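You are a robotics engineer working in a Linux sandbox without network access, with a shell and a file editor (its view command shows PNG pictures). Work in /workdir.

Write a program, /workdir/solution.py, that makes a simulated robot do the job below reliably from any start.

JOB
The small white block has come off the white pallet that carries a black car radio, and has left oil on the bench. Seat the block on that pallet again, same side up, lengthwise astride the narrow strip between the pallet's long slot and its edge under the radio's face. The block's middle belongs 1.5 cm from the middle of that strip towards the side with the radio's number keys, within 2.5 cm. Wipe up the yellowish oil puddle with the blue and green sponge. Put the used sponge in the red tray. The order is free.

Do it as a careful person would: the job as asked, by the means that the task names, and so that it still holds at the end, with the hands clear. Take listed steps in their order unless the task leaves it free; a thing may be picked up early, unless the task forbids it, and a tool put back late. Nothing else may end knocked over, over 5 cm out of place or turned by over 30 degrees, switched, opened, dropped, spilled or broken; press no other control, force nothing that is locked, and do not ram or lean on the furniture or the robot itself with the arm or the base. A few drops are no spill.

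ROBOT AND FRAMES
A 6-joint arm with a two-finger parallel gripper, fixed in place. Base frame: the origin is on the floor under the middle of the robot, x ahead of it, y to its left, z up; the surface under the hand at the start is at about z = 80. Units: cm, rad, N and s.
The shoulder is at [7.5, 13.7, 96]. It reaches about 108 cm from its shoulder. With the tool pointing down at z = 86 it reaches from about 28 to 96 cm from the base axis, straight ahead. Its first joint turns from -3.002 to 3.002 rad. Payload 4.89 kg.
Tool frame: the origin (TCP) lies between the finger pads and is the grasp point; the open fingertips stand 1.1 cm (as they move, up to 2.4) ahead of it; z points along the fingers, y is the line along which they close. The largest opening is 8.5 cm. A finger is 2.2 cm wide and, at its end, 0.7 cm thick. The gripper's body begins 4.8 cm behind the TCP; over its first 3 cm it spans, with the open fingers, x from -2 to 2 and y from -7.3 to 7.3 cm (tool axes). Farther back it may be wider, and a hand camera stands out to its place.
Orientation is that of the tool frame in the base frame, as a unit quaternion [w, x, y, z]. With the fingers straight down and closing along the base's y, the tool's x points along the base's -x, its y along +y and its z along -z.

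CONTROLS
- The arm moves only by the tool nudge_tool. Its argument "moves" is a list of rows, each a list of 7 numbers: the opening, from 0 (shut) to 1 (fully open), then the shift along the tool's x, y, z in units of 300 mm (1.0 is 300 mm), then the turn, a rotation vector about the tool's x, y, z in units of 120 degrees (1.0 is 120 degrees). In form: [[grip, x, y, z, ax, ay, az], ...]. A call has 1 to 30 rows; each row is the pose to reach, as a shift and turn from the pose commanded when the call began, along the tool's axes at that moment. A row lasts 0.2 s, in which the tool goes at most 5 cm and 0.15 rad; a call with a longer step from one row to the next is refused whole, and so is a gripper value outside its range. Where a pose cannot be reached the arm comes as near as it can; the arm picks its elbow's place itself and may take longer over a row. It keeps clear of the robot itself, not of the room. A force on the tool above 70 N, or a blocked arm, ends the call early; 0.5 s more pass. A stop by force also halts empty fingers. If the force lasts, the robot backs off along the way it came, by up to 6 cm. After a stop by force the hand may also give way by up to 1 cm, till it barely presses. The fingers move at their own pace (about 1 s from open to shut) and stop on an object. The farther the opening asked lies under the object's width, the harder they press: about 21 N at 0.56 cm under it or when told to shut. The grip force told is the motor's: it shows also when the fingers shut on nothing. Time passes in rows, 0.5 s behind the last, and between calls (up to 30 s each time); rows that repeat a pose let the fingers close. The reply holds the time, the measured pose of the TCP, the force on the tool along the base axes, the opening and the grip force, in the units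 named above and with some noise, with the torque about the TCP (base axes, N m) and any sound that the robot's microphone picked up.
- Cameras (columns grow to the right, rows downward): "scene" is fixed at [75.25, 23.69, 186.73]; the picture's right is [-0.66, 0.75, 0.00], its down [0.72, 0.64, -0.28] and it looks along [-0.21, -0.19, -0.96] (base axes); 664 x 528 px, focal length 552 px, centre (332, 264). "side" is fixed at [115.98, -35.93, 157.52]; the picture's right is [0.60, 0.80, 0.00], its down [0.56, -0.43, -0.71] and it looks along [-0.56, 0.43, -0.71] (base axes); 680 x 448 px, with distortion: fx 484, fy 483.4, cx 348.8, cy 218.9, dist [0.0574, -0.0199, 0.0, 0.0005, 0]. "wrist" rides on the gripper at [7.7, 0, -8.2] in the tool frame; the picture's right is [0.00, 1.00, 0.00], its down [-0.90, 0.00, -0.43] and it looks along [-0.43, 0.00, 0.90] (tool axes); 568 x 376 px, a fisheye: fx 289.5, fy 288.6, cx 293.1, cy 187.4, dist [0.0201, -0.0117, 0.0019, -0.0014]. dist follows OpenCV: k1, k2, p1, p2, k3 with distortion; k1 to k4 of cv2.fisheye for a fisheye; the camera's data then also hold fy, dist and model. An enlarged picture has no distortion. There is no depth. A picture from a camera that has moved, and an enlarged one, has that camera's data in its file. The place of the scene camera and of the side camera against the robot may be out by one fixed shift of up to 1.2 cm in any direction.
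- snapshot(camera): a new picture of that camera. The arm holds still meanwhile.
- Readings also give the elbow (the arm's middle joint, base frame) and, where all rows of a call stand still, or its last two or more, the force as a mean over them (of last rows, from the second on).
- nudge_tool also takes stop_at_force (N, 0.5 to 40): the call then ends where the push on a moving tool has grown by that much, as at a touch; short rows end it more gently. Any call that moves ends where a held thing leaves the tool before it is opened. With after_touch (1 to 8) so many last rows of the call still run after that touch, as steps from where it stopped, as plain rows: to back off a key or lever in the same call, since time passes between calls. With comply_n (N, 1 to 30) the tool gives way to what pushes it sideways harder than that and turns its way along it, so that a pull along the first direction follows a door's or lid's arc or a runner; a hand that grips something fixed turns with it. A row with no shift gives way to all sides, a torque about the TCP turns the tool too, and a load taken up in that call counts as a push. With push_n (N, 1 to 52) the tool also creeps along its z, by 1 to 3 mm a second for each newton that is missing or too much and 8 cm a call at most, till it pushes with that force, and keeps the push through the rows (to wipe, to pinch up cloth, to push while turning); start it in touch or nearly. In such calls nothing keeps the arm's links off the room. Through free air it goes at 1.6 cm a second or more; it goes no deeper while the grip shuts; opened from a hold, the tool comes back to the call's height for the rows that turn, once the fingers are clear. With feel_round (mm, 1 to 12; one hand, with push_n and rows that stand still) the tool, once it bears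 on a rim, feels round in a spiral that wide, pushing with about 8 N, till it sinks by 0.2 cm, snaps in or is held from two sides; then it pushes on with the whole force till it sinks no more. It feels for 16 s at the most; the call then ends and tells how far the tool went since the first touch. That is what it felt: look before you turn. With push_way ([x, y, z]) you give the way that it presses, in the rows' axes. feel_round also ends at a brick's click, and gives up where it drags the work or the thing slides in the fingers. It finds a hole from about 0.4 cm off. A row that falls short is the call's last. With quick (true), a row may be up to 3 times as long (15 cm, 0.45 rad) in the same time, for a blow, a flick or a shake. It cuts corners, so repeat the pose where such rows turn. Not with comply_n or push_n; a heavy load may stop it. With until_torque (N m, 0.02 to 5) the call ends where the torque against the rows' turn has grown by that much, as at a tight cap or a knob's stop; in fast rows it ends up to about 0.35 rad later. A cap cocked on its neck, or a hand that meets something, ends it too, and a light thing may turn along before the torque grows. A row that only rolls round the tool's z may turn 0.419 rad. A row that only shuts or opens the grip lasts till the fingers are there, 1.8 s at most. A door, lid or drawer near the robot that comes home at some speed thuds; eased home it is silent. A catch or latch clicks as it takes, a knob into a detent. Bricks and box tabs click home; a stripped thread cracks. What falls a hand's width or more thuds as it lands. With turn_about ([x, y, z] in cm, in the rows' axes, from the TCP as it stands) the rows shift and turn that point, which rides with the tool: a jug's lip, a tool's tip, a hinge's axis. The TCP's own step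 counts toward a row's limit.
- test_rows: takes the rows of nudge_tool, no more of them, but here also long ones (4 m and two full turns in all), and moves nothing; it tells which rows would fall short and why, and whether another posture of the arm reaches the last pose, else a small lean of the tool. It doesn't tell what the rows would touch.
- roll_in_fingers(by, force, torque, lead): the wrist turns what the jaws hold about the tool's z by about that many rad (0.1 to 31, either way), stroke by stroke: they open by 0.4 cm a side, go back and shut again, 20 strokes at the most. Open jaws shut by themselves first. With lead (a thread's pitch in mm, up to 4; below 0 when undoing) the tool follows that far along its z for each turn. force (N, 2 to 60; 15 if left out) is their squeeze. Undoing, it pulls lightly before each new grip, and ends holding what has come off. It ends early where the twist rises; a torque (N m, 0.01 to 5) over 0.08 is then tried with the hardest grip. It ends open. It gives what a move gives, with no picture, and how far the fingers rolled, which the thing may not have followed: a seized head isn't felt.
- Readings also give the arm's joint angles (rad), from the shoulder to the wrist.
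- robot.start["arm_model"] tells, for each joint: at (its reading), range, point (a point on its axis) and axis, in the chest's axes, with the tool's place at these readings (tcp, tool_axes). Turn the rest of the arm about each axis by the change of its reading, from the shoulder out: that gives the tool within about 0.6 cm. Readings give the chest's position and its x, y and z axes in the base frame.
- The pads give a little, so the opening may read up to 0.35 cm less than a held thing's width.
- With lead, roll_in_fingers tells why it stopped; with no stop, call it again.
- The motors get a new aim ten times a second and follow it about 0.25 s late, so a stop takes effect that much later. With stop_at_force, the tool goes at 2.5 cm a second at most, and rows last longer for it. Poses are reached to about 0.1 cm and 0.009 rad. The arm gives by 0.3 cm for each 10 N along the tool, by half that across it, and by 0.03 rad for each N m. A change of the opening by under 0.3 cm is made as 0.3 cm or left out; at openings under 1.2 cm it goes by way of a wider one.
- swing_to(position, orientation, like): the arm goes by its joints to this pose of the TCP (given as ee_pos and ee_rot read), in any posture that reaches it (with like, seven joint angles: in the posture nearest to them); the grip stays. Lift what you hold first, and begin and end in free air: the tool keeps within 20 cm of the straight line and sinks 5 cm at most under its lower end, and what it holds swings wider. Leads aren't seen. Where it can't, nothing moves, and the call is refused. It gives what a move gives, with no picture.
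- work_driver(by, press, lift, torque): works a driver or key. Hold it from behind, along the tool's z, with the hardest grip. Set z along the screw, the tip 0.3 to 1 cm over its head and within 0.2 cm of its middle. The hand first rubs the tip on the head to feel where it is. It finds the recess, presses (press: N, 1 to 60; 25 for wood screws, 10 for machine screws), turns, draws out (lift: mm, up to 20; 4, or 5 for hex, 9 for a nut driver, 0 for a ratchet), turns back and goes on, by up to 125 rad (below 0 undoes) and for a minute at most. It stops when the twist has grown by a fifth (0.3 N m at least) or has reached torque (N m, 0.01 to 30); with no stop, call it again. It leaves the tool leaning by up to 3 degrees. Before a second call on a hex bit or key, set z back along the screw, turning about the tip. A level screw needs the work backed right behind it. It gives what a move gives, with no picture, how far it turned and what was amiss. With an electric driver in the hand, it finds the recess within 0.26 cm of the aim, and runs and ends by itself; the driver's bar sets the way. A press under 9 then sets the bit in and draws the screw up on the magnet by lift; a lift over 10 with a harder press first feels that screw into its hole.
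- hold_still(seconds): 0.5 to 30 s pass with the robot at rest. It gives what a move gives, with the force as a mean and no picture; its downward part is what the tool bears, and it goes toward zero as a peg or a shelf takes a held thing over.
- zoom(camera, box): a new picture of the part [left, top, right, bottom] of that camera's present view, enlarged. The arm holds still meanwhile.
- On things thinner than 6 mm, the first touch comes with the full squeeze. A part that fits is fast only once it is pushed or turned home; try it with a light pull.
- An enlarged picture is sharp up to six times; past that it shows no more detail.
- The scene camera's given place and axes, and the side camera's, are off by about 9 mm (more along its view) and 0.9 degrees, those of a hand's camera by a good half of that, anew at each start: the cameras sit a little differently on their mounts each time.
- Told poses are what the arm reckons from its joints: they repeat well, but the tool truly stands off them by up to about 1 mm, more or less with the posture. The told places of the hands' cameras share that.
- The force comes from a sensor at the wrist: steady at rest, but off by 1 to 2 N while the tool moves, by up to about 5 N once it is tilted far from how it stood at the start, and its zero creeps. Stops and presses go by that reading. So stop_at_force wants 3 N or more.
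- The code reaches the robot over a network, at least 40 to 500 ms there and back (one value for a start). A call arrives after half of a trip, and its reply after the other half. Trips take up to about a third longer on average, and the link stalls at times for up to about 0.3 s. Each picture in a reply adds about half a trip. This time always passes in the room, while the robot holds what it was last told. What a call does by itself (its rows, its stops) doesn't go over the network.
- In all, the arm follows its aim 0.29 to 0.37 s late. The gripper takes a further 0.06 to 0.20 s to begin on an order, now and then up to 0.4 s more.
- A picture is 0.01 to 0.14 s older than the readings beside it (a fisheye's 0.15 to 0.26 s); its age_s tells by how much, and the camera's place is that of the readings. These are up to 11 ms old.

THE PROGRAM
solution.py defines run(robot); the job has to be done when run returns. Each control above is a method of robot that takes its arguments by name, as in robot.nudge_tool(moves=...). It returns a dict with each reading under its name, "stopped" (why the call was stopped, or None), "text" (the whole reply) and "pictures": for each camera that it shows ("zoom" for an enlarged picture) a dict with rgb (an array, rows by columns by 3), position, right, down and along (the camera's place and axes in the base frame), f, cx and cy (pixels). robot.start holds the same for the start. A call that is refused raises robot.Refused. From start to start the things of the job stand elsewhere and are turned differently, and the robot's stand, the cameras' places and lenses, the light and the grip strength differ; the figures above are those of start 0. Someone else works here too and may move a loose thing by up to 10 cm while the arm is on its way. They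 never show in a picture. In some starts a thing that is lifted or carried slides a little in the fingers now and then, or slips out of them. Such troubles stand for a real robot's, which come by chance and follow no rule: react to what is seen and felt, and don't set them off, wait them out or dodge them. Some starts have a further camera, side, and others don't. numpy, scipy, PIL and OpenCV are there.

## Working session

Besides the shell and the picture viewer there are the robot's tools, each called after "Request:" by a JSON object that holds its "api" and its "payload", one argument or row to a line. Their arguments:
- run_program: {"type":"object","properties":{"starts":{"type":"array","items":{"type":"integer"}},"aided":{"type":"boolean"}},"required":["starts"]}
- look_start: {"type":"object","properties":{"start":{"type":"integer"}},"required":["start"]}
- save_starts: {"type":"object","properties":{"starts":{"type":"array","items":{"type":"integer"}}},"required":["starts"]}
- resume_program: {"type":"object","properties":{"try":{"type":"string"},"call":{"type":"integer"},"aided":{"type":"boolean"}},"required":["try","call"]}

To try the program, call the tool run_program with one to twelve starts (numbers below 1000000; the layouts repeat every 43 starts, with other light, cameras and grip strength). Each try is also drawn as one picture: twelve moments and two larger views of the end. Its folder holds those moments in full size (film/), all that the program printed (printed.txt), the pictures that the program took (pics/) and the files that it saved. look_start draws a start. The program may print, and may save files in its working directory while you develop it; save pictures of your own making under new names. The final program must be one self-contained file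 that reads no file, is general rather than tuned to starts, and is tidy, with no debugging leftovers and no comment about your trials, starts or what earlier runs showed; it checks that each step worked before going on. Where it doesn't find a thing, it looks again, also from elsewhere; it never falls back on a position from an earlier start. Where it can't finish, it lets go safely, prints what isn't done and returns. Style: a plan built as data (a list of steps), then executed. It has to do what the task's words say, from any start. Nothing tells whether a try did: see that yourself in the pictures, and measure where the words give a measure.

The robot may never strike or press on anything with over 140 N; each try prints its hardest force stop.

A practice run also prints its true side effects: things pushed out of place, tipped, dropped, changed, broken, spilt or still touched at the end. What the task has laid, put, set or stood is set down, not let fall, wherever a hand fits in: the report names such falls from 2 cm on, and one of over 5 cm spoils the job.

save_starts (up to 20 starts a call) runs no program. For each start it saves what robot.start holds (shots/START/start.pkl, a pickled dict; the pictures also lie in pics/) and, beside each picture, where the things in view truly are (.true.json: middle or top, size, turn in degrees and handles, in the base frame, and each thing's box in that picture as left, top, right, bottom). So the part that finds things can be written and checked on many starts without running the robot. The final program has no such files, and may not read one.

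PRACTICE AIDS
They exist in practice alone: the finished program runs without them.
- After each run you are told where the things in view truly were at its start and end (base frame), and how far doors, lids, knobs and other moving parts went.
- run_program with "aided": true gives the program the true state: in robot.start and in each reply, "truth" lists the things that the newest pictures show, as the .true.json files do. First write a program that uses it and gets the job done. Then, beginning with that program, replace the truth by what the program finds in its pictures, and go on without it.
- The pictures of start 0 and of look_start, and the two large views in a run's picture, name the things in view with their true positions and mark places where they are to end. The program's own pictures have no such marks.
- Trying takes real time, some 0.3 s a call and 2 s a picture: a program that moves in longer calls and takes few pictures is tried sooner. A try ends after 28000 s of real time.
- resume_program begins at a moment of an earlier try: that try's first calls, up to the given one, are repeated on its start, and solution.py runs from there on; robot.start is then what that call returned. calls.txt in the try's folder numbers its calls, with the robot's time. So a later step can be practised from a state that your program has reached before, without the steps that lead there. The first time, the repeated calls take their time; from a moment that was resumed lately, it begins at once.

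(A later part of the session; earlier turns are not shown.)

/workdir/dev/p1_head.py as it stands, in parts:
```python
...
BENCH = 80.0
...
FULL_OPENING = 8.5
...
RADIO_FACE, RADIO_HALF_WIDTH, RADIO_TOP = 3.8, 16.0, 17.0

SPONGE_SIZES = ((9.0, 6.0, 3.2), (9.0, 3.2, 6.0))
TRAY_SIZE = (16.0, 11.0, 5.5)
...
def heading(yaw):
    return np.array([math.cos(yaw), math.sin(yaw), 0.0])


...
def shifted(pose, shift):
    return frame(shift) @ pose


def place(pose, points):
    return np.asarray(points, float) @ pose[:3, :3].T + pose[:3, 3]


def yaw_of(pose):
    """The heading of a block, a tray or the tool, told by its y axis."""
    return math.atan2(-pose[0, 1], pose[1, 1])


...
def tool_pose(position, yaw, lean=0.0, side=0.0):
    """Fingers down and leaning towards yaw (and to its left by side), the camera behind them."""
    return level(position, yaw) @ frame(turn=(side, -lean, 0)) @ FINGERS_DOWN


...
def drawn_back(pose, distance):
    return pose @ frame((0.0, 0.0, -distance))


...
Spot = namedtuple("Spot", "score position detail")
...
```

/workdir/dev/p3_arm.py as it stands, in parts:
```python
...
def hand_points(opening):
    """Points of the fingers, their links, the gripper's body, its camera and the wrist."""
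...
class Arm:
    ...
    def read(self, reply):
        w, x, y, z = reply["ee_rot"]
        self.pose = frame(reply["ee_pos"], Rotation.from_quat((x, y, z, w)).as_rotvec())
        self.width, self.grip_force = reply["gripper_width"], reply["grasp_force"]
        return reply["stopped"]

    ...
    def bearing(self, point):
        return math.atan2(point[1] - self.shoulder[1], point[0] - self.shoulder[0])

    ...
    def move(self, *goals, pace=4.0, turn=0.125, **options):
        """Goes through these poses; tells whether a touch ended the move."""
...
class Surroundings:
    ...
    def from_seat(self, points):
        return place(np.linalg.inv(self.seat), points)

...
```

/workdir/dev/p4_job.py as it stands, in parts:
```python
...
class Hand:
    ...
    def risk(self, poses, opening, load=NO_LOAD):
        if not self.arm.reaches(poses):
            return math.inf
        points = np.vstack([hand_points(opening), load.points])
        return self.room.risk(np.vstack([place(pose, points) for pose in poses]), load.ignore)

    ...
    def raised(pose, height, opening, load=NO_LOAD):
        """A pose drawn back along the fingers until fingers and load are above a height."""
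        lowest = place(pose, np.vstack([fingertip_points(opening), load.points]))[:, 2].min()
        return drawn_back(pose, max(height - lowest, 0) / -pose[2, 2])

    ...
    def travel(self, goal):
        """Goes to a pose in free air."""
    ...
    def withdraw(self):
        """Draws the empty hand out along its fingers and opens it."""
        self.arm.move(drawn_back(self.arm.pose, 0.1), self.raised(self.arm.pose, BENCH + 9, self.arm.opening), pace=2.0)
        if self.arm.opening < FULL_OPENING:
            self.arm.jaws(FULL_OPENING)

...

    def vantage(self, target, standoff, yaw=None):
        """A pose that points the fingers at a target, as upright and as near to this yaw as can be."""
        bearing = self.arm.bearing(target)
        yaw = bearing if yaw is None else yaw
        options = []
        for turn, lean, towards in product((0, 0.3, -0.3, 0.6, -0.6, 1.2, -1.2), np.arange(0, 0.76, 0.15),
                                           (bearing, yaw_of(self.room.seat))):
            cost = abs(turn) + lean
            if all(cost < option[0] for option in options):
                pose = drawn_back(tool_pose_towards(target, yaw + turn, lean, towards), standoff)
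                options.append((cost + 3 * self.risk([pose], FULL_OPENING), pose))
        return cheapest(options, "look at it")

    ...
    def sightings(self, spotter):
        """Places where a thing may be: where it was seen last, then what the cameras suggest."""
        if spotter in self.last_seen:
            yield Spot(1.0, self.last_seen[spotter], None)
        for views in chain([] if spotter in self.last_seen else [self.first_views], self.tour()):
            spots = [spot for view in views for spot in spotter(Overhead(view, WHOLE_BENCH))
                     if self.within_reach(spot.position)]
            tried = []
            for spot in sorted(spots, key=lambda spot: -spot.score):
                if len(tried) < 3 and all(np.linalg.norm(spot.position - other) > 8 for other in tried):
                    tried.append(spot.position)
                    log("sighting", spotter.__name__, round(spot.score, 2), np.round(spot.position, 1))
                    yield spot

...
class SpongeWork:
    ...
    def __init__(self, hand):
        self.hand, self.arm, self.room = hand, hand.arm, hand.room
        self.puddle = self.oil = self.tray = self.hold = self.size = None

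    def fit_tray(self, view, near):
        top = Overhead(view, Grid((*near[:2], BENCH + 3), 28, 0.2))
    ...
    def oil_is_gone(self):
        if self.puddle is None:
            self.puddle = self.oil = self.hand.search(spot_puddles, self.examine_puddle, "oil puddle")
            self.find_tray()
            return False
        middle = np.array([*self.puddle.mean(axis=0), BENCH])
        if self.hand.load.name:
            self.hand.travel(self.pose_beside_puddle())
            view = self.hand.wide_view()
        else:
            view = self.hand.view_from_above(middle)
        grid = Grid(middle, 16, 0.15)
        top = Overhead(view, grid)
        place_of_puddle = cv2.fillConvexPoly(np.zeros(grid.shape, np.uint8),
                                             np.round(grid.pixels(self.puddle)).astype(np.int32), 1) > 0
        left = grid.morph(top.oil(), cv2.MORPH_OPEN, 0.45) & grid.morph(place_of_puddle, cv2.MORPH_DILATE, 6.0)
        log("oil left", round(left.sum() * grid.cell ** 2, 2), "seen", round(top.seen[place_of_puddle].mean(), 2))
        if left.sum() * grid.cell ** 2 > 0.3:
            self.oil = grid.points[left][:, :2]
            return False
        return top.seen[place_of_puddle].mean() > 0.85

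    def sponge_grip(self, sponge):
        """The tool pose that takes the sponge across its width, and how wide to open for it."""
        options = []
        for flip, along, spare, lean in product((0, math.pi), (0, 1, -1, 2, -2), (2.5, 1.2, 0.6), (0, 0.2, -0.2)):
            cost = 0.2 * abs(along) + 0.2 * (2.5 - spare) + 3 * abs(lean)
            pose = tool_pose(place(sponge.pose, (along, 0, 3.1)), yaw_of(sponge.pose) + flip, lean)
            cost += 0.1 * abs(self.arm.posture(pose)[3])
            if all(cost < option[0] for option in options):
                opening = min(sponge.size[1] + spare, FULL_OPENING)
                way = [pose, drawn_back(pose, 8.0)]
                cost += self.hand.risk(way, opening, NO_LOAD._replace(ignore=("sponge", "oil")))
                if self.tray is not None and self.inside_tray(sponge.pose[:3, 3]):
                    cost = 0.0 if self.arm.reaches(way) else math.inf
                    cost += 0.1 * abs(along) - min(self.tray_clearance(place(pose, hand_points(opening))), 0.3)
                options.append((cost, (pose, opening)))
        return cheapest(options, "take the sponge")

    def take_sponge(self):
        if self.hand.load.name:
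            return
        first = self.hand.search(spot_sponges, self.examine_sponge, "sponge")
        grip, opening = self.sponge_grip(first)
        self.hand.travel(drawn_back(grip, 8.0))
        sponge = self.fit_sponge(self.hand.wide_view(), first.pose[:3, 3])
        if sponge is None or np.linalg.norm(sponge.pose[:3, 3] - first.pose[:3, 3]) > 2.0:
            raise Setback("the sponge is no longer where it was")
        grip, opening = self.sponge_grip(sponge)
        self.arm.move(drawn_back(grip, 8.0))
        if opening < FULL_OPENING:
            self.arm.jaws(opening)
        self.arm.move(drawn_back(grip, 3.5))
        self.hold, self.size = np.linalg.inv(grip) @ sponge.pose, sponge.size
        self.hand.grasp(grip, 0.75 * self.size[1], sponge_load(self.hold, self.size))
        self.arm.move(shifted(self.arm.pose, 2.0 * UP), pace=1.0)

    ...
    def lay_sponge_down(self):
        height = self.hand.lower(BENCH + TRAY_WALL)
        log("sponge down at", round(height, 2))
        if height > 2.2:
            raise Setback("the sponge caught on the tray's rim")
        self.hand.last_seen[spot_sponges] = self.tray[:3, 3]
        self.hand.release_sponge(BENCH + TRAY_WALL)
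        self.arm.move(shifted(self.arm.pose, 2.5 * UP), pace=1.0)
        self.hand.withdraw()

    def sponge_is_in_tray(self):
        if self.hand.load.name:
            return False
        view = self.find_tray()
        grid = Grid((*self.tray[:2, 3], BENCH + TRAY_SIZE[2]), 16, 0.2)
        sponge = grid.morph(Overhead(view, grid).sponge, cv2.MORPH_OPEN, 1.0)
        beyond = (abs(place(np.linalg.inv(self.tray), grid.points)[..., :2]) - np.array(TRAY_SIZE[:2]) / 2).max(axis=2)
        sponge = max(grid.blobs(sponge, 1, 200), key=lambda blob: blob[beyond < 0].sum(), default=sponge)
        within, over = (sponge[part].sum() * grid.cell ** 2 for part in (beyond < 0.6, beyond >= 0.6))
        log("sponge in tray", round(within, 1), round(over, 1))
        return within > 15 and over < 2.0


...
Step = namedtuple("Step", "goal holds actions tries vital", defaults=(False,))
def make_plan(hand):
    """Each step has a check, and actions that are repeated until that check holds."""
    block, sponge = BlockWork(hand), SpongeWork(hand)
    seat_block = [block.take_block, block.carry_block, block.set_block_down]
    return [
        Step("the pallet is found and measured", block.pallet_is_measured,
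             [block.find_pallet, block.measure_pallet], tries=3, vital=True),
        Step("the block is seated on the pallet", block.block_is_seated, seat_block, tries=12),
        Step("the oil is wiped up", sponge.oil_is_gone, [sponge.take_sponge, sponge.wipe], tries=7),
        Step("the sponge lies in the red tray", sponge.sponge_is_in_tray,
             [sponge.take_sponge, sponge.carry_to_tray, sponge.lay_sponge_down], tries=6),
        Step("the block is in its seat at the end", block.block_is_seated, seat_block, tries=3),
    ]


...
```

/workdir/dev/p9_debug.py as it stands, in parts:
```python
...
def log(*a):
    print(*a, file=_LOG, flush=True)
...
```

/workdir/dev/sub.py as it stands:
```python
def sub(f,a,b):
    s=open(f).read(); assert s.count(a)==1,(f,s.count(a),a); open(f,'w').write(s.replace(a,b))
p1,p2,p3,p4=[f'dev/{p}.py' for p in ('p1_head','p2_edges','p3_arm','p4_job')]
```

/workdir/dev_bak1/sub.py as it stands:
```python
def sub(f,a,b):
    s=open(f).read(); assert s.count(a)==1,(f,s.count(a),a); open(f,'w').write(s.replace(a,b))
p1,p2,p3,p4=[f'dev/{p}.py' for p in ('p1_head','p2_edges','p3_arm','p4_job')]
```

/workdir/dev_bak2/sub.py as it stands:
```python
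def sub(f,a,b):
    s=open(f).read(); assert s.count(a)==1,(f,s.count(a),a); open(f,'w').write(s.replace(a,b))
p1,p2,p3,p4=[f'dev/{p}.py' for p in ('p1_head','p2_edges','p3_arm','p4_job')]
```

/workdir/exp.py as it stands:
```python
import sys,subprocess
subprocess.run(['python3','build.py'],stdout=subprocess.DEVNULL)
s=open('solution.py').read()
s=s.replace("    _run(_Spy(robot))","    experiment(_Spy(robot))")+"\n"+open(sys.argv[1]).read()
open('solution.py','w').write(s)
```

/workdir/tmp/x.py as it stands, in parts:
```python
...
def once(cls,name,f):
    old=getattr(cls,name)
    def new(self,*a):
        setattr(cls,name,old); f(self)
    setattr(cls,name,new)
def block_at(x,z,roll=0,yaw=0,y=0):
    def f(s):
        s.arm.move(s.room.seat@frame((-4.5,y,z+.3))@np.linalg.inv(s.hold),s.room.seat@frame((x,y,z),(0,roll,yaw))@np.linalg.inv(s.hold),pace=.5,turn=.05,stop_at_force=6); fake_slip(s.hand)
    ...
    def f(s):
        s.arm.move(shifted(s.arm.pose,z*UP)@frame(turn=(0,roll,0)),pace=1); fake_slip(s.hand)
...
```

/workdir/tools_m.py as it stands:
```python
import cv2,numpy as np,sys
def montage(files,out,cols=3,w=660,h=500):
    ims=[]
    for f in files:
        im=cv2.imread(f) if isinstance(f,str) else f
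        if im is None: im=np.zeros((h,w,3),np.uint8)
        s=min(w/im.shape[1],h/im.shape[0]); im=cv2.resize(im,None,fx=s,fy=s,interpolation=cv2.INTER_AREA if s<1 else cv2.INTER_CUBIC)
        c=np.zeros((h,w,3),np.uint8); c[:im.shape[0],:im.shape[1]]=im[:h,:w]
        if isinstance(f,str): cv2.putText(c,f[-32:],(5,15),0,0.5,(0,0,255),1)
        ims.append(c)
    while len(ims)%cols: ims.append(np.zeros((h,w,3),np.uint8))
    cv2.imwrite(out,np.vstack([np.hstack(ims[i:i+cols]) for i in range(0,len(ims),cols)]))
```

View /workdir/tmp/a.png

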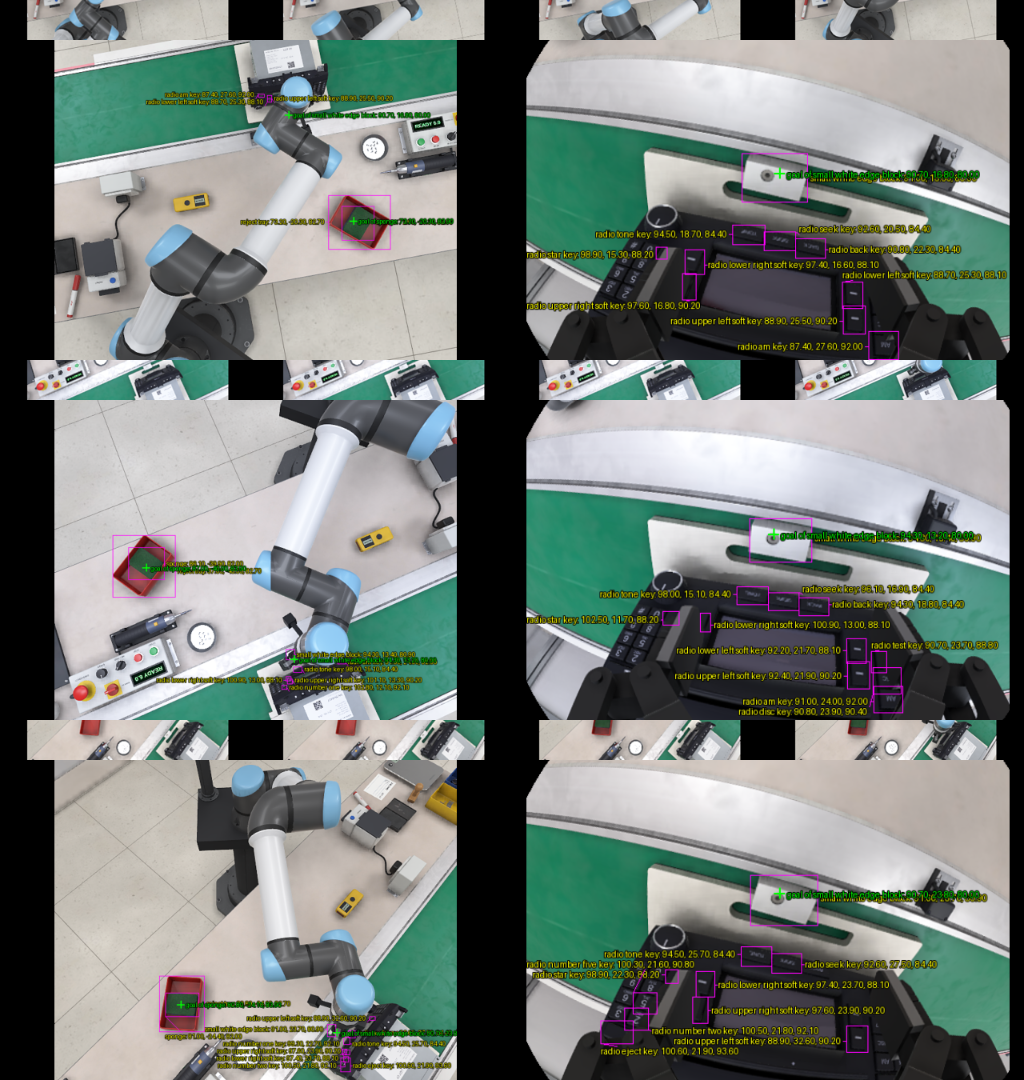

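```bash
cd /workdir && python3 - <<'EOF'
exec(open('dev/sub.py').read())
sub(p4,'''        """Draws the empty hand out along its fingers and opens it."""
        self.arm.move(drawn_back(self.arm.pose, 0.1), self.raised(self.arm.pose, BENCH + 9, self.arm.opening), pace=2.0)
''','''        """Draws the empty hand out along its fingers, towards the shoulder if it lacks room, and opens it."""
        out = self.raised(self.arm.pose, BENCH + 9, self.arm.opening)
        ends = (shifted(out, -k * heading(self.arm.bearing(out[:3, 3]))) for k in range(0, 11, 2))
        end = next((pose for pose in ends if self.risk([pose], FULL_OPENING) < math.inf), out)
        self.arm.move(out, end, pace=2.0)
''')
sub(p4,'''        """Places where a thing may be: where it was seen last, then what the cameras suggest."""
        if spotter in self.last_seen:
            yield Spot(1.0, self.last_seen[spotter], None)
''','''        """Places where a thing may be: where it was seen last and round there, then what the cameras suggest."""
        if spotter in self.last_seen:
            ring = [self.last_seen[spotter] + 7.5 * heading(angle) for angle in np.arange(6) * math.tau / 6]
            for position in [self.last_seen[spotter], *filter(self.within_reach, ring)]:
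                yield Spot(1.0, position, None)
''')
sub(p4,'''        log("oil left", round(left.sum() * grid.cell ** 2, 2), "seen", round(top.seen[place_of_puddle].mean(), 2))
''','''        shown = (top.seen & ~top.sponge)[place_of_puddle].mean()
        log("oil left", round(left.sum() * grid.cell ** 2, 2), "seen", round(shown, 2))
''')
sub(p4,'''        return top.seen[place_of_puddle].mean() > 0.85
''','''        return shown > 0.85
''')
sub(p1,'SPONGE_SIZES = ((9.0, 6.0, 3.2), (9.0, 3.2, 6.0))','SPONGE_SIZES = ((9.0, 6.0, 3.2), (9.0, 3.2, 6.0), (6.0, 3.2, 9.0))')
sub(p4,'''            pose = tool_pose(place(sponge.pose, (along, 0, 3.1)), yaw_of(sponge.pose) + flip, lean)
''','''            pose = tool_pose(place(sponge.pose, (along, 0, height)), yaw_of(sponge.pose) + flip, lean)
''')
sub(p4,'''        """The tool pose that takes the sponge across its width, and how wide to open for it."""
        options = []
''','''        """The tool pose that takes the sponge across its width, and how wide to open for it."""
        options, height = [], max(sponge.size[2] - 2.9, 3.1)
''')
sub(p4,'''        self.puddle = self.oil = self.tray = self.hold = self.size = None
''','''        self.puddle = self.oil = self.tray = self.hold = self.size = None
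        self.laid_down = False
''')
sub(p4,'''        self.hold, self.size = np.linalg.inv(grip) @ sponge.pose, sponge.size
''','''        self.hold, self.size, self.laid_down = np.linalg.inv(grip) @ sponge.pose, sponge.size, False
''')
sub(p4,'''        self.hand.last_seen[spot_sponges] = self.tray[:3, 3]
''','''        self.hand.last_seen[spot_sponges], self.laid_down = self.tray[:3, 3], True
''')
sub(p4,'''        return within > 15 and over < 2.0
''','''        return self.laid_down and within > 15 and over < 2.0
''')
sub(p4,'''    def vantage(self, target, standoff, yaw=None):''','''    def is_clear(self):
        """Whether the hand is empty, well above the bench and well away from the radio."""
        points = place(self.arm.pose, hand_points(self.arm.opening))
        return (not self.arm.holds and points[:, 2].min() > BENCH + 20
                and self.room.from_seat(points)[:, 0].max() < RADIO_FACE - 12)

    def park(self):
        position = place(self.room.seat, (-30, 0, 28))
        self.travel(tool_pose(position, self.arm.bearing(position)))

    def vantage(self, target, standoff, yaw=None):''')
sub(p4,'''        Step("the sponge lies in the red tray",''','''        Step("the sponge is laid in the red tray",''')
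sub(p4,'''seat_block, tries=3),
''','''seat_block, tries=3),
        Step("the hand is clear of the work", hand.is_clear, [hand.park], tries=2),
''')
EOF
python3 - <<'EOF'
s=open('/workdir/dev/x_inject.py').read()
s=s.replace('''    def new(self,*a):
        setattr(cls,name,old); f(self)
''','''    used=[]
    def new(self,*a):
        if used: return old(self,*a)
        used.append(1); f(self)
''')
open('/workdir/dev/x_inject.py','w').write(s)
EOF
cat dev/x_inject.py > tmp/x.py; cat >> tmp/x.py <<'EOF'
SCEN={0:[(block_high,3.0,-0.3),(sponge_wipe,0.5)],
 1:[(block_at,-0.5,2.2,0.15,0),(sponge_tray,0,0)],
 3:[(block_at,0.4,1.6,0,0,2.5),(sponge_tray,0,0)],
 4:[(block_at,-2.0,2.5,-0.1,0.5),(sponge_tray,0,-7.5)],
 5:[(block_high,3.5,0.5),(sponge_tray,2,1)],
}
EOF
python3 exp.py tmp/x.py
```

```text
(no output)
```

Request:
{"api": "run_program", "payload": {
  "starts": [129,130,132,133,134],
  "aided": true
}}

```text
start 129: the program ran to its end; ended at 334 s after 214 calls; force stops 0; side effects: none; picture: runs/019_start129/film.png
truly, at the start (base frame, cm): small white edge block middle [84.9, 0.9, 80.9], turned 63.0 degrees; pallet front edge top [90.7, 16.8, 80.0], turned -45.0 degrees; sponge middle [40.2, 12.0, 81.6]; reject tray middle [73.2, -20.3, 82.7], turned 4.0 degrees
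truly, at the end (base frame, cm): small white edge block middle [91.1, 16.6, 80.9], turned -45.0 degrees; pallet front edge top [90.7, 16.8, 80.0], turned -45.0 degrees; sponge middle [73.2, -20.5, 82.0]; reject tray middle [73.2, -20.3, 82.7], turned 4.0 degrees; screwdriver bit middle [91.9, -18.7, 83.1], turned to -0.0 degrees (shut 0.0, open 360.0); screwdriver chuck middle [93.7, -20.5, 83.1], slid to -0.0 (shut 0.0, open 0.3); steel screw dish middle [96.9, -11.3, 80.9], turned -45.0 degrees; radio number one key middle [99.3, 15.7, 92.1], slid to -0.0 (shut 0.0, open 0.1); radio eject key middle [100.6, 14.9, 93.6], slid to -0.0 (shut 0.0, open 0.1); radio upper right soft key middle [97.6, 16.8, 90.2], slid to -0.0 (shut 0.0, open 0.1); radio number two key middle [100.5, 14.7, 92.1], slid to -0.0 (shut 0.0, open 0.1); radio upper left soft key middle [88.9, 25.5, 90.2], slid to -0.0 (shut 0.0, open 0.1); radio power key middle [87.0, 28.5, 93.6], slid to -0.0 (shut 0.0, open 0.1); radio number three key middle [101.6, 13.8, 92.1], slid to -0.0 (shut 0.0, open 0.1); radio am key middle [87.4, 27.6, 92.0], slid to -0.0 (shut 0.0, open 0.1); radio lower right soft key middle [97.4, 16.6, 88.1], slid to -0.0 (shut 0.0, open 0.1)
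truly, parts that move: radio power key slides from 0 (shut) to 1 (open) mm: -0 at the start, -0 to -0 on the way, -0 at the end; radio am key slides from 0 (shut) to 1 (open) mm: -0 at the start, -0 to -0 on the way, -0 at the end; radio upper left soft key slides from 0 (shut) to 1 (open) mm: -0 at the start, -0 to -0 on the way, -0 at the end; radio fm key slides from 0 (shut) to 1 (open) mm: -0 at the start, -0 to -0 on the way, -0 at the end; radio disc key slides from 0 (shut) to 1 (open) mm: -0 at the start, -0 to -0 on the way, -0 at the end; radio aux key slides from 0 (shut) to 1 (open) mm: -0 at the start, -0 to -0 on the way, -0 at the end; radio number one key slides from 0 (shut) to 1 (open) mm: -0 at the start, -0 to -0 on the way, -0 at the end; radio lower left soft key slides from 0 (shut) to 1 (open) mm: -0 at the start, -0 to -0 on the way, -0 at the end
setback: the block is no longer where it was
setback: STAGED slip
setback: row 1 steps farther than a row can; nothing moved
EXCEPTION Refused('row 1 steps farther than a row can; nothing moved')
setback: row 1 steps farther than a row can; nothing moved
EXCEPTION Refused('row 1 steps farther than a row can; nothing moved')
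setback: row 1 steps farther than a row can; nothing moved
EXCEPTION Refused('row 1 steps farther than a row can; nothing moved')
setback: STAGED slip
done: the pallet is found and measured
done: the block is seated on the pallet
done: the oil is wiped up
done: the sponge is laid in the red tray
done: the block is in its seat at the end
done: the hand is clear of the work

start 130: the program ran to its end; ended at 390 s after 242 calls; force stops 0; side effects: none; picture: runs/019_start130/film.png
truly, at the start (base frame, cm): small white edge block middle [95.4, 1.5, 80.9], turned 24.0 degrees; pallet front edge top [97.8, 16.8, 80.0], turned -45.0 degrees; sponge middle [45.2, 14.3, 81.6]; reject tray middle [86.6, -28.3, 82.7], turned -174.0 degrees
truly, at the end (base frame, cm): small white edge block middle [98.0, 16.8, 80.9], turned -45.0 degrees; pallet front edge top [97.8, 16.8, 80.0], turned -45.0 degrees; sponge middle [86.3, -28.4, 82.0]; reject tray middle [86.6, -28.3, 82.7], turned -174.0 degrees; screwdriver bit middle [99.0, -18.7, 83.1], turned to -0.0 degrees (shut 0.0, open 360.0); screwdriver chuck middle [100.8, -20.5, 83.1], slid to -0.0 (shut 0.0, open 0.3); radio eject key middle [107.7, 14.9, 93.6], slid to -0.0 (shut 0.0, open 0.1); radio upper right soft key middle [104.7, 16.8, 90.2], slid to -0.0 (shut 0.0, open 0.1); steel screw dish middle [103.9, -11.3, 80.9], turned -45.0 degrees; radio upper left soft key middle [96.0, 25.5, 90.2], slid to -0.0 (shut 0.0, open 0.1); radio power key middle [94.0, 28.5, 93.6], slid to -0.0 (shut 0.0, open 0.1); radio am key middle [94.5, 27.6, 92.0], slid to -0.0 (shut 0.0, open 0.1); radio lower right soft key middle [104.5, 16.6, 88.1], slid to -0.0 (shut 0.0, open 0.1); radio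 disc key middle [94.3, 27.5, 90.4], slid to -0.0 (shut 0.0, open 0.1); radio lower left soft key middle [95.8, 25.3, 88.1], slid to -0.0 (shut 0.0, open 0.1); radio fm key middle [93.2, 29.1, 92.0], slid to -0.0 (shut 0.0, open 0.1)
truly, parts that move: radio power key slides from 0 (shut) to 1 (open) mm: -0 at the start, -0 to -0 on the way, -0 at the end; radio am key slides from 0 (shut) to 1 (open) mm: -0 at the start, -0 to -0 on the way, -0 at the end; radio upper left soft key slides from 0 (shut) to 1 (open) mm: -0 at the start, -0 to -0 on the way, -0 at the end; radio fm key slides from 0 (shut) to 1 (open) mm: -0 at the start, -0 to -0 on the way, -0 at the end; radio disc key slides from 0 (shut) to 1 (open) mm: -0 at the start, -0 to -0 on the way, -0 at the end; radio aux key slides from 0 (shut) to 1 (open) mm: -0 at the start, -0 to -0 on the way, -0 at the end; radio test key slides from 0 (shut) to 1 (open) mm: -0 at the start, -0 to -0 on the way, -0 at the end; radio upper right soft key slides from 0 (shut) to 1 (open) mm: -0 at the start, -0 to -0 on the way, -0 at the end
setback: STAGED slip
setback: STAGED slip
done: the pallet is found and measured
done: the block is seated on the pallet
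done: the oil is wiped up
done: the sponge is laid in the red tray
done: the block is in its seat at the end
done: the hand is clear of the work

start 132: the program ran to its end; ended at 382 s after 216 calls; force stops 0; side effects: sponge was dropped, not set down; sponge was let fall 8 cm into its place; picture: runs/019_start132/film.png
truly, at the start (base frame, cm): small white edge block middle [76.2, -1.1, 80.9], turned 57.0 degrees; pallet front edge top [94.3, 20.3, 80.0], turned -45.0 degrees; sponge middle [72.3, 11.0, 81.6]; reject tray middle [95.0, -38.1, 82.7], turned -36.0 degrees; scan button middle [50.4, 32.3, 82.6], slid to -0.0 (shut 0.0, open 0.2); yellow code scanner middle [51.3, 31.5, 81.3], turned -45.0 degrees; label printer plug middle [40.5, 49.7, 86.2], turned -45.0 degrees; label printer cord middle [34.1, 47.7, 80.8]; printer lid middle [21.2, 43.8, 88.2], turned to -0.0 degrees (shut 0.0, open 110.0); blue print button middle [18.0, 36.3, 87.7], slid to -0.0 (shut 0.0, open 0.2); radio power key middle [90.5, 32.0, 93.6], slid to -0.0 (shut 0.0, open 0.1); radio fm key middle [89.7, 32.6, 92.0], slid to -0.0 (shut 0.0, open 0.1)
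truly, at the end (base frame, cm): small white edge block middle [94.6, 20.1, 80.9], turned -45.0 degrees; pallet front edge top [94.3, 20.3, 80.0], turned -45.0 degrees; sponge middle [95.3, -37.3, 82.0]; reject tray middle [95.1, -38.2, 82.7], turned -36.0 degrees; screwdriver bit middle [95.4, -15.2, 83.1], turned to -0.0 degrees (shut 0.0, open 360.0); screwdriver chuck middle [97.2, -17.0, 83.1], slid to -0.0 (shut 0.0, open 0.3); radio eject key middle [104.2, 18.4, 93.6], slid to -0.0 (shut 0.0, open 0.1); steel screw dish middle [100.4, -7.8, 80.9], turned -45.0 degrees; radio upper right soft key middle [101.1, 20.3, 90.2], slid to -0.0 (shut 0.0, open 0.1); radio number two key middle [104.0, 18.2, 92.1], slid to -0.0 (shut 0.0, open 0.1); radio upper left soft key middle [92.4, 29.0, 90.2], slid to -0.0 (shut 0.0, open 0.1); radio power key middle [90.5, 32.0, 93.6], slid to -0.0 (shut 0.0, open 0.1); radio am key middle [91.0, 31.1, 92.0], slid to -0.0 (shut 0.0, open 0.1); radio number five key middle [103.9, 18.1, 90.8], slid to -0.0 (shut 0.0, open 0.1); radio number three key middle [105.2, 17.3, 92.1], slid to -0.0 (shut 0.0, open 0.1); radio lower right soft key middle [100.9, 20.1, 88.1], slid to -0.0 (shut 0.0, open 0.1)
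truly, parts that move: scan button slides from 0 (shut) to 2 (open) mm: -0 at the start, -0 to -0 on the way, -0 at the end; printer lid turns from 0 (shut) to 110 (open) degrees: -0 at the start, -0 to -0 on the way, -0 at the end; blue print button slides from 0 (shut) to 2 (open) mm: -0 at the start, -0 to -0 on the way, -0 at the end; radio power key slides from 0 (shut) to 1 (open) mm: -0 at the start, -0 to -0 on the way, -0 at the end; radio fm key slides from 0 (shut) to 1 (open) mm: -0 at the start, -0 to -0 on the way, -0 at the end; radio am key slides from 0 (shut) to 1 (open) mm: -0 at the start, -0 to -0 on the way, -0 at the end; radio upper left soft key slides from 0 (shut) to 1 (open) mm: -0 at the start, -0 to -0 on the way, -0 at the end; radio disc key slides from 0 (shut) to 1 (open) mm: -0 at the start, -0 to -0 on the way, -0 at the end
setback: the thing slipped out of the fingers
setback: the thing slipped out of the fingers
setback: STAGED slip
setback: STAGED slip
setback: there is no safe way to take the sponge
done: the pallet is found and measured
done: the block is seated on the pallet
done: the oil is wiped up
done: the sponge is laid in the red tray
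done: the block is in its seat at the end
done: the hand is clear of the work

start 133: the program ran to its end; ended at 317 s after 214 calls; force stops 0; side effects: sponge was let fall 4 cm into its place; picture: runs/019_start133/film.png
truly, at the start (base frame, cm): small white edge block middle [87.5, 5.4, 80.9], turned 154.0 degrees; pallet front edge top [94.3, 13.2, 80.0], turned -45.0 degrees; sponge middle [45.3, -5.0, 81.6]; reject tray middle [79.1, -28.8, 82.7], turned -25.0 degrees; scan button middle [50.4, 25.2, 82.6], slid to -0.0 (shut 0.0, open 0.2); yellow code scanner middle [51.3, 24.4, 81.3], turned -45.0 degrees; radio power key middle [90.5, 25.0, 93.6], slid to -0.0 (shut 0.0, open 0.1); radio fm key middle [89.7, 25.6, 92.0], slid to -0.0 (shut 0.0, open 0.1); radio am key middle [91.0, 24.0, 92.0], slid to -0.0 (shut 0.0, open 0.1); radio aux key middle [89.6, 25.4, 90.4], slid to -0.0 (shut 0.0, open 0.1); radio disc key middle [90.8, 23.9, 90.4], slid to -0.0 (shut 0.0, open 0.1); radio mute key middle [89.4, 25.3, 88.8], slid to -0.0 (shut 0.0, open 0.1)
truly, at the end (base frame, cm): small white edge block middle [94.5, 13.2, 80.9], turned -45.0 degrees; pallet front edge top [94.3, 13.2, 80.0], turned -45.0 degrees; sponge middle [87.1, -32.9, 84.4]; reject tray middle [79.1, -28.8, 82.7], turned -25.0 degrees; screwdriver bit middle [95.4, -22.3, 83.1], turned to -0.0 degrees (shut 0.0, open 360.0); screwdriver chuck middle [97.2, -24.1, 83.1], slid to -0.0 (shut 0.0, open 0.3); steel screw dish middle [100.4, -14.8, 80.9], turned -45.0 degrees; radio number one key middle [102.8, 12.1, 92.1], slid to -0.0 (shut 0.0, open 0.1); radio eject key middle [104.2, 11.3, 93.6], slid to -0.0 (shut 0.0, open 0.1); radio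 upper right soft key middle [101.1, 13.3, 90.2], slid to -0.0 (shut 0.0, open 0.1); radio number four key middle [102.7, 12.0, 90.8], slid to -0.0 (shut 0.0, open 0.1); radio number two key middle [104.0, 11.2, 92.1], slid to -0.0 (shut 0.0, open 0.1); radio upper left soft key middle [92.4, 21.9, 90.2], slid to -0.0 (shut 0.0, open 0.1); radio number five key middle [103.9, 11.0, 90.8], slid to -0.0 (shut 0.0, open 0.1); radio number seven key middle [102.6, 11.9, 89.5], slid to -0.0 (shut 0.0, open 0.1); radio power key middle [90.5, 25.0, 93.6], slid to -0.0 (shut 0.0, open 0.1)
truly, parts that move: scan button slides from 0 (shut) to 2 (open) mm: -0 at the start, -0 to -0 on the way, -0 at the end; radio power key slides from 0 (shut) to 1 (open) mm: -0 at the start, -0 to -0 on the way, -0 at the end; radio fm key slides from 0 (shut) to 1 (open) mm: -0 at the start, -0 to -0 on the way, -0 at the end; radio am key slides from 0 (shut) to 1 (open) mm: -0 at the start, -0 to -0 on the way, -0 at the end; radio aux key slides from 0 (shut) to 1 (open) mm: -0 at the start, -0 to -0 on the way, -0 at the end; radio disc key slides from 0 (shut) to 1 (open) mm: -0 at the start, -0 to -0 on the way, -0 at the end; radio mute key slides from 0 (shut) to 1 (open) mm: -0 at the start, -0 to -0 on the way, -0 at the end; radio upper left soft key slides from 0 (shut) to 1 (open) mm: -0 at the start, -0 to -0 on the way, -0 at the end
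setback: STAGED slip
setback: STAGED slip
setback: the sponge is no longer where it was
setback: the sponge is no longer where it was
setback: the sponge is no longer where it was
setback: the sponge is no longer where it was
setback: the sponge is no longer where it was
done: the pallet is found and measured
done: the block is seated on the pallet
done: the oil is wiped up
NOT done: the sponge is laid in the red tray
done: the block is in its seat at the end
done: the hand is clear of the work

start 134: the program ran to its end; ended at 411 s after 258 calls; force stops 0; side effects: none; picture: runs/019_start134/film.png
truly, at the start (base frame, cm): small white edge block middle [51.4, -59.0, 80.9], turned -103.0 degrees; pallet front edge top [71.0, -52.3, 80.0], turned -90.0 degrees; sponge middle [29.1, -27.2, 81.6]; reject tray middle [25.3, -77.7, 82.7], turned 39.0 degrees; screwdriver bit middle [46.7, -78.3, 83.1], turned to -0.0 degrees (shut 0.0, open 360.0)
truly, at the end (base frame, cm): small white edge block middle [71.1, -52.3, 80.9], turned -91.0 degrees; pallet front edge top [71.0, -52.3, 80.0], turned -90.0 degrees; sponge middle [25.0, -77.9, 82.0]; reject tray middle [25.2, -77.7, 82.7], turned 39.0 degrees; screwdriver bit middle [46.7, -78.3, 83.1], turned to -0.0 degrees (shut 0.0, open 360.0); screwdriver chuck middle [46.7, -80.8, 83.1], slid to -0.0 (shut 0.0, open 0.3); radio number one key middle [76.3, -59.2, 92.1], slid to -0.0 (shut 0.0, open 0.1); radio eject key middle [76.6, -60.7, 93.6], slid to -0.0 (shut 0.0, open 0.1); radio upper right soft key middle [75.9, -57.2, 90.2], slid to -0.0 (shut 0.0, open 0.1); steel screw dish middle [55.5, -76.5, 80.9], turned -90.0 degrees; radio number four key middle [76.1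, -59.2, 90.8], slid to -0.0 (shut 0.0, open 0.1); radio upper left soft key middle [75.9, -44.9, 90.2], slid to -0.0 (shut 0.0, open 0.1); radio number two key middle [76.4, -60.7, 92.1], slid to -0.0 (shut 0.0, open 0.1); radio power key middle [76.6, -41.4, 93.6], slid to -0.0 (shut 0.0, open 0.1); radio am key middle [76.3, -42.3, 92.0], slid to -0.0 (shut 0.0, open 0.1); radio number seven key middle [75.9, -59.2, 89.5], slid to -0.0 (shut 0.0, open 0.1)
truly, parts that move: screwdriver bit turns from 0 (shut) to 360 (open) degrees: -0 at the start, -0 to -0 on the way, -0 at the end; radio eject key slides from 0 (shut) to 1 (open) mm: -0 at the start, -0 to -0 on the way, -0 at the end; radio number one key slides from 0 (shut) to 1 (open) mm: -0 at the start, -0 to -0 on the way, -0 at the end; radio upper right soft key slides from 0 (shut) to 1 (open) mm: -0 at the start, -0 to -0 on the way, -0 at the end; radio number two key slides from 0 (shut) to 1 (open) mm: -0 at the start, -0 to -0 on the way, -0 at the end; radio number four key slides from 0 (shut) to 1 (open) mm: -0 at the start, -0 to -0 on the way, -0 at the end; radio power key slides from 0 (shut) to 1 (open) mm: -0 at the start, -0 to -0 on the way, -0 at the end; radio am key slides from 0 (shut) to 1 (open) mm: -0 at the start, -0 to -0 on the way, -0 at the end
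setback: STAGED slip
setback: the thing slipped out of the fingers
setback: STAGED slip
done: the pallet is found and measured
done: the block is seated on the pallet
done: the oil is wiped up
done: the sponge is laid in the red tray
done: the block is in its seat at the end
done: the hand is clear of the work
```

```bash
cd /workdir && python3 show.py 19.129 all | head -150
```

```text
SCENARIO 0 ['scene', 'wrist']
sighting spot_seats 0.83 [89.7 16.9 80. ]
choose look at it 0.15
choose get there 0.0
move 13 [ 86.29  18.05 104.96] yaw 0.78 lean 0.13 side -0.08 8.51 0.1 {} None
PIC 1 call 3 zoom  [(B[84.9, 0.9, 80.9], 63.0, 0), (S[40.2, 12.0, 81.6]), (T[73.2, -20.3, 82.7], 4.0, 0)]
pallet 0.95 [91.47 16.78 80.25] yaw 45.6
choose look at it 0.45
choose get there 0.0
move 8 [86.03 17.77 92.9 ] yaw 1.50 lean 0.13 side -0.43 8.51 0.1 {} None
PIC 2 call 6 zoom  [(B[84.9, 0.9, 80.9], 63.0, 0), (S[40.2, 12.0, 81.6]), (T[73.2, -20.3, 82.7], 4.0, 0)]
pallet 0.97 [91.02 16.97 80.36] yaw 45.1
choose look at it 0.3
choose get there 0.0
move 8 [87.63 18.04 93.61] yaw 0.70 lean 0.26 side -0.14 8.51 0.0 {} None
PIC 3 call 9 zoom  [(B[84.9, 0.9, 80.9], 63.0, 0), (S[40.2, 12.0, 81.6]), (T[73.2, -20.3, 82.7], 4.0, 0)]
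pallet 0.95 [91.3 16.7 80.3] yaw 45.7
choose look at it 0.45
choose get there 0.0
move 8 [87.51 14.92 92.85] yaw -0.11 lean 0.28 side 0.36 8.51 0.0 {} None
PIC 4 call 12 zoom  [(B[84.9, 0.9, 80.9], 63.0, 0), (S[40.2, 12.0, 81.6]), (T[73.2, -20.3, 82.7], 4.0, 0)]
pallet 0.96 [91.18 16.32 80.22] yaw 45.3
mount [ 0.14 -0.49  0.02] [-0.0028  0.0034  0.0062] [90.92 16.67 79.96] yaw 45.3 0.64
sighting spot_blocks 0.25 [83.8  1.2 81. ]
choose look at it 0.0
choose get there 0.0
move 6 [ 81.28   1.17 103.07] yaw 0.02 lean -0.01 side 0.00 8.51 0.1 {} None
PIC 5 call 15 snapshot  [(B[84.9, 0.9, 80.9], 63.0, 0), (S[40.2, 12.0, 81.6]), (T[73.2, -20.3, 82.7], 4.0, 0)]
others [(0.17, array([85.,  1.])), (0.06, array([100.,  11.])), (0.04, array([ 66., -20.])), (0.04, array([86., 23.]))]
PIC 6 call 17 zoom  [(B[84.9, 0.9, 80.9], 63.0, 0), (S[40.2, 12.0, 81.6]), (T[73.2, -20.3, 82.7], 4.0, 0)]
first look [83.8  1.2 81. ] [(13.1, 0.93), (12.8, 0.92)]
choose look at it 0.0
choose get there 0.0
move 8 [85.21  0.82 92.67] yaw 0.81 lean 0.00 side -0.00 8.51 0.0 {} None
PIC 7 call 20 zoom  [(B[84.9, 0.9, 80.9], 63.0, 0), (S[40.2, 12.0, 81.6]), (T[73.2, -20.3, 82.7], 4.0, 0)]
fits 13.5 0.94 [84.83  0.86 80.82] yaw 62.8 roll -0.1 pitch -0.8 flat 13.7 0.95
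two looks 0.88 [84.83  0.85 80.85] yaw 62.7 roll -0.0 pitch -0.1
seated? -15.54 -6.79 -0.05 1.874
choose take the block 1.69
transfer 0.0 0.0 [79.7  -0.36 80.9 ] yaw -44.7 roll -0.0 pitch 0.0
choose get there 0.0
move 17 [85.68  0.44 86.77] yaw 2.67 lean 0.00 side -0.00 8.51 0.0 {} None
jaws 6.7 6.73 0.1
PIC 8 call 25 zoom  [(B[78.0, 7.2, 80.9], 60.0, 0), (S[40.2, 12.0, 81.6]), (T[73.2, -20.3, 82.7], 4.0, 0)]
fits 5.5 0.69 [84.89  0.89 80.86] yaw 62.7 roll -0.1 pitch -0.6 flat 5.5 0.68
hover 0.1 [84.9   0.88 80.85] yaw 62.7 roll -0.0 pitch -0.2
PRINT setback: the block is no longer where it was
move 2 [85.66  0.45 90.71] yaw 2.67 lean 0.00 side -0.00 6.73 0.1 {} None
jaws 8.5 8.51 0.0
choose look at it 0.0
choose get there 0.0
move 20 [ 82.64   0.88 101.89] yaw 0.25 lean -0.00 side -0.00 8.51 0.0 {} None
move 2 [ 82.26   0.73 102.92] yaw 0.01 lean -0.00 side -0.00 8.51 0.2 {} None
PIC 9 call 33 snapshot  [(B[78.0, 7.2, 80.9], 60.0, 0), (S[40.2, 12.0, 81.6]), (T[73.2, -20.3, 82.7], 4.0, 0)]
others [(0.2, array([78.,  7.])), (0.12, array([100.,  11.])), (0.03, array([86., 23.]))]
PIC 10 call 35 zoom  [(B[78.0, 7.2, 80.9], 60.0, 0), (S[40.2, 12.0, 81.6]), (T[73.2, -20.3, 82.7], 4.0, 0)]
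first look [84.8  0.8 80.8] []
PIC 11 call 37 zoom  [(B[78.0, 7.2, 80.9], 60.0, 0), (S[40.2, 12.0, 81.6]), (T[73.2, -20.3, 82.7], 4.0, 0)]
first look [77.8  6.8 81.5] [(13.9, 0.95), (13.9, 0.95)]
choose look at it 0.0
choose get there 0.0
move 8 [78.12  7.21 92.84] yaw 0.90 lean -0.00 side -0.00 8.51 0.0 {} None
PIC 12 call 40 zoom  [(B[78.0, 7.2, 80.9], 60.0, 0), (S[40.2, 12.0, 81.6]), (T[73.2, -20.3, 82.7], 4.0, 0)]
fits 14.3 0.96 [78.01  7.16 80.81] yaw 60.5 roll -0.1 pitch -0.8 flat 14.1 0.95
two looks 0.93 [78.    7.15 80.83] yaw 60.5 roll -0.0 pitch -0.1
seated? -15.85 2.49 -0.07 1.835
choose take the block 0.19
transfer 0.0 0.36 [87.76 13.47 82.5 ] yaw -44.7 roll -0.0 pitch 0.0
choose get there 0.0
move 17 [80.76  5.62 86.79] yaw 2.63 lean 0.36 side -0.00 8.51 0.1 {} None
jaws 6.7 6.73 0.0
PIC 13 call 45 zoom  [(B[78.0, 7.2, 80.9], 60.0, 0), (S[40.2, 12.0, 81.6]), (T[73.2, -20.3, 82.7], 4.0, 0)]
fits 13.4 0.94 [78.04  7.16 80.8 ] yaw 60.5 roll -0.6 pitch -0.3 flat 13.2 0.94
hover 0.91 [78.05  7.16 80.8 ] yaw 60.5 roll -0.2 pitch -0.1
move 2 [80.22  5.97 84.92] yaw 2.62 lean 0.36 side -0.00 6.73 0.1 {} None
   call 47 t 77.0 F [0.3, -0.2, 0.1] []
move 6 [79.39  6.37 82.48] yaw 2.63 lean 0.37 side -0.00 6.73 0.0 {g: 4.0} None
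jaws 4.25 5.0 23.0
move 3 [79.47  6.39 85.49] yaw 2.63 lean 0.66 side 0.00 5.0 22.2 {} None
jaws 6.5 6.52 0.0
PRINT setback: STAGED slip
jaws 6.7 6.8 0.0
move 6 [81.68  5.1  88.9 ] yaw 2.63 lean 0.66 side 0.00 6.8 0.1 {} None
choose look at it 0.0
choose get there 0.05
move 20 [81.68  4.97 89.1 ] yaw 2.63 lean 0.66 side 0.00 6.8 0.0 {} None
PRINT setback: row 1 steps farther than a row can; nothing moved
Traceback (most recent call last):
  File "solution.py", line 1536, in carry_out
    if step.holds():
       ~~~~~~~~~~^^
  File "solution.py", line 1178, in block_is_seated
    self.find_block()
    ~~~~~~~~~~~~~~~^^
  File "solution.py", line 1174, in find_block
    self.block, self.views = self.hand.search(spot_blocks, self.examine_block, "block")
                             ~~~~~~~~~~~~~~~~^^^^^^^^^^^^^^^^^^^^^^^^^^^^^^^^^^^^^^^^^^
  File "solution.py", line 1040, in search
    found = examine(spot)
  File "solution.py", line 1159, in examine_block
    view = self.hand.view_from_above(spot.position)
  File "solution.py", line 994, in view_from_above
    self.travel(self.vantage(aim, 22.0))
    ~~~~~~~~~~~^^^^^^^^^^^^^^^^^^^^^^^^^
  File "solution.py", line 887, in travel
    self.arm.move(*way, goal)
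    ~~~~~~~~~~~~~^^^^^^^^^^^^
  File "solution.py", line 715, in move
    stopped = self.read(self.robot.nudge_tool(moves=rows, **options))
                        ~~~~~~~~~~~~~~~~~~~~~^^^^^^^^^^^^^^^^^^^^^^^
  File "solution.py", line 1583, in g
    r = f(**kw); s.n += 1
Refused: row 1 steps farther than a row can; nothing moved
move 4 [81.75  4.97 89.31] yaw 2.63 lean 0.66 side 0.00 6.8 0.1 {} None
choose look at it 0.0
choose get there 0.0
move 20 [81.77  4.86 89.52] yaw 2.63 lean 0.66 side -0.00 6.8 0.0 {} None
PRINT setback: row 1 steps farther than a row can; nothing moved
Traceback (most recent call last):
  File "solution.py", line 1536, in carry_out
    if step.holds():
       ~~~~~~~~~~^^
  File "solution.py", line 1178, in block_is_seated
    self.find_block()
    ~~~~~~~~~~~~~~~^^
  File "solution.py", line 1174, in find_block
    self.block, self.views = self.hand.search(spot_blocks, self.examine_block, "block")
                             ~~~~~~~~~~~~~~~~^^^^^^^^^^^^^^^^^^^^^^^^^^^^^^^^^^^^^^^^^^
  File "solution.py", line 1040, in search
    found = examine(spot)
  File "solution.py", line 1159, in examine_block
    view = self.hand.view_from_above(spot.position)
  File "solution.py", line 994, in view_from_above
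    self.travel(self.vantage(aim, 22.0))
    ~~~~~~~~~~~^^^^^^^^^^^^^^^^^^^^^^^^^
  File "solution.py", line 887, in travel
    self.arm.move(*way, goal)
    ~~~~~~~~~~~~~^^^^^^^^^^^^
  File "solution.py", line 715, in move
    stopped = self.read(self.robot.nudge_tool(moves=rows, **options))
                        ~~~~~~~~~~~~~~~~~~~~~^^^^^^^^^^^^^^^^^^^^^^^
  File "solution.py", line 1583, in g
    r = f(**kw); s.n += 1
```

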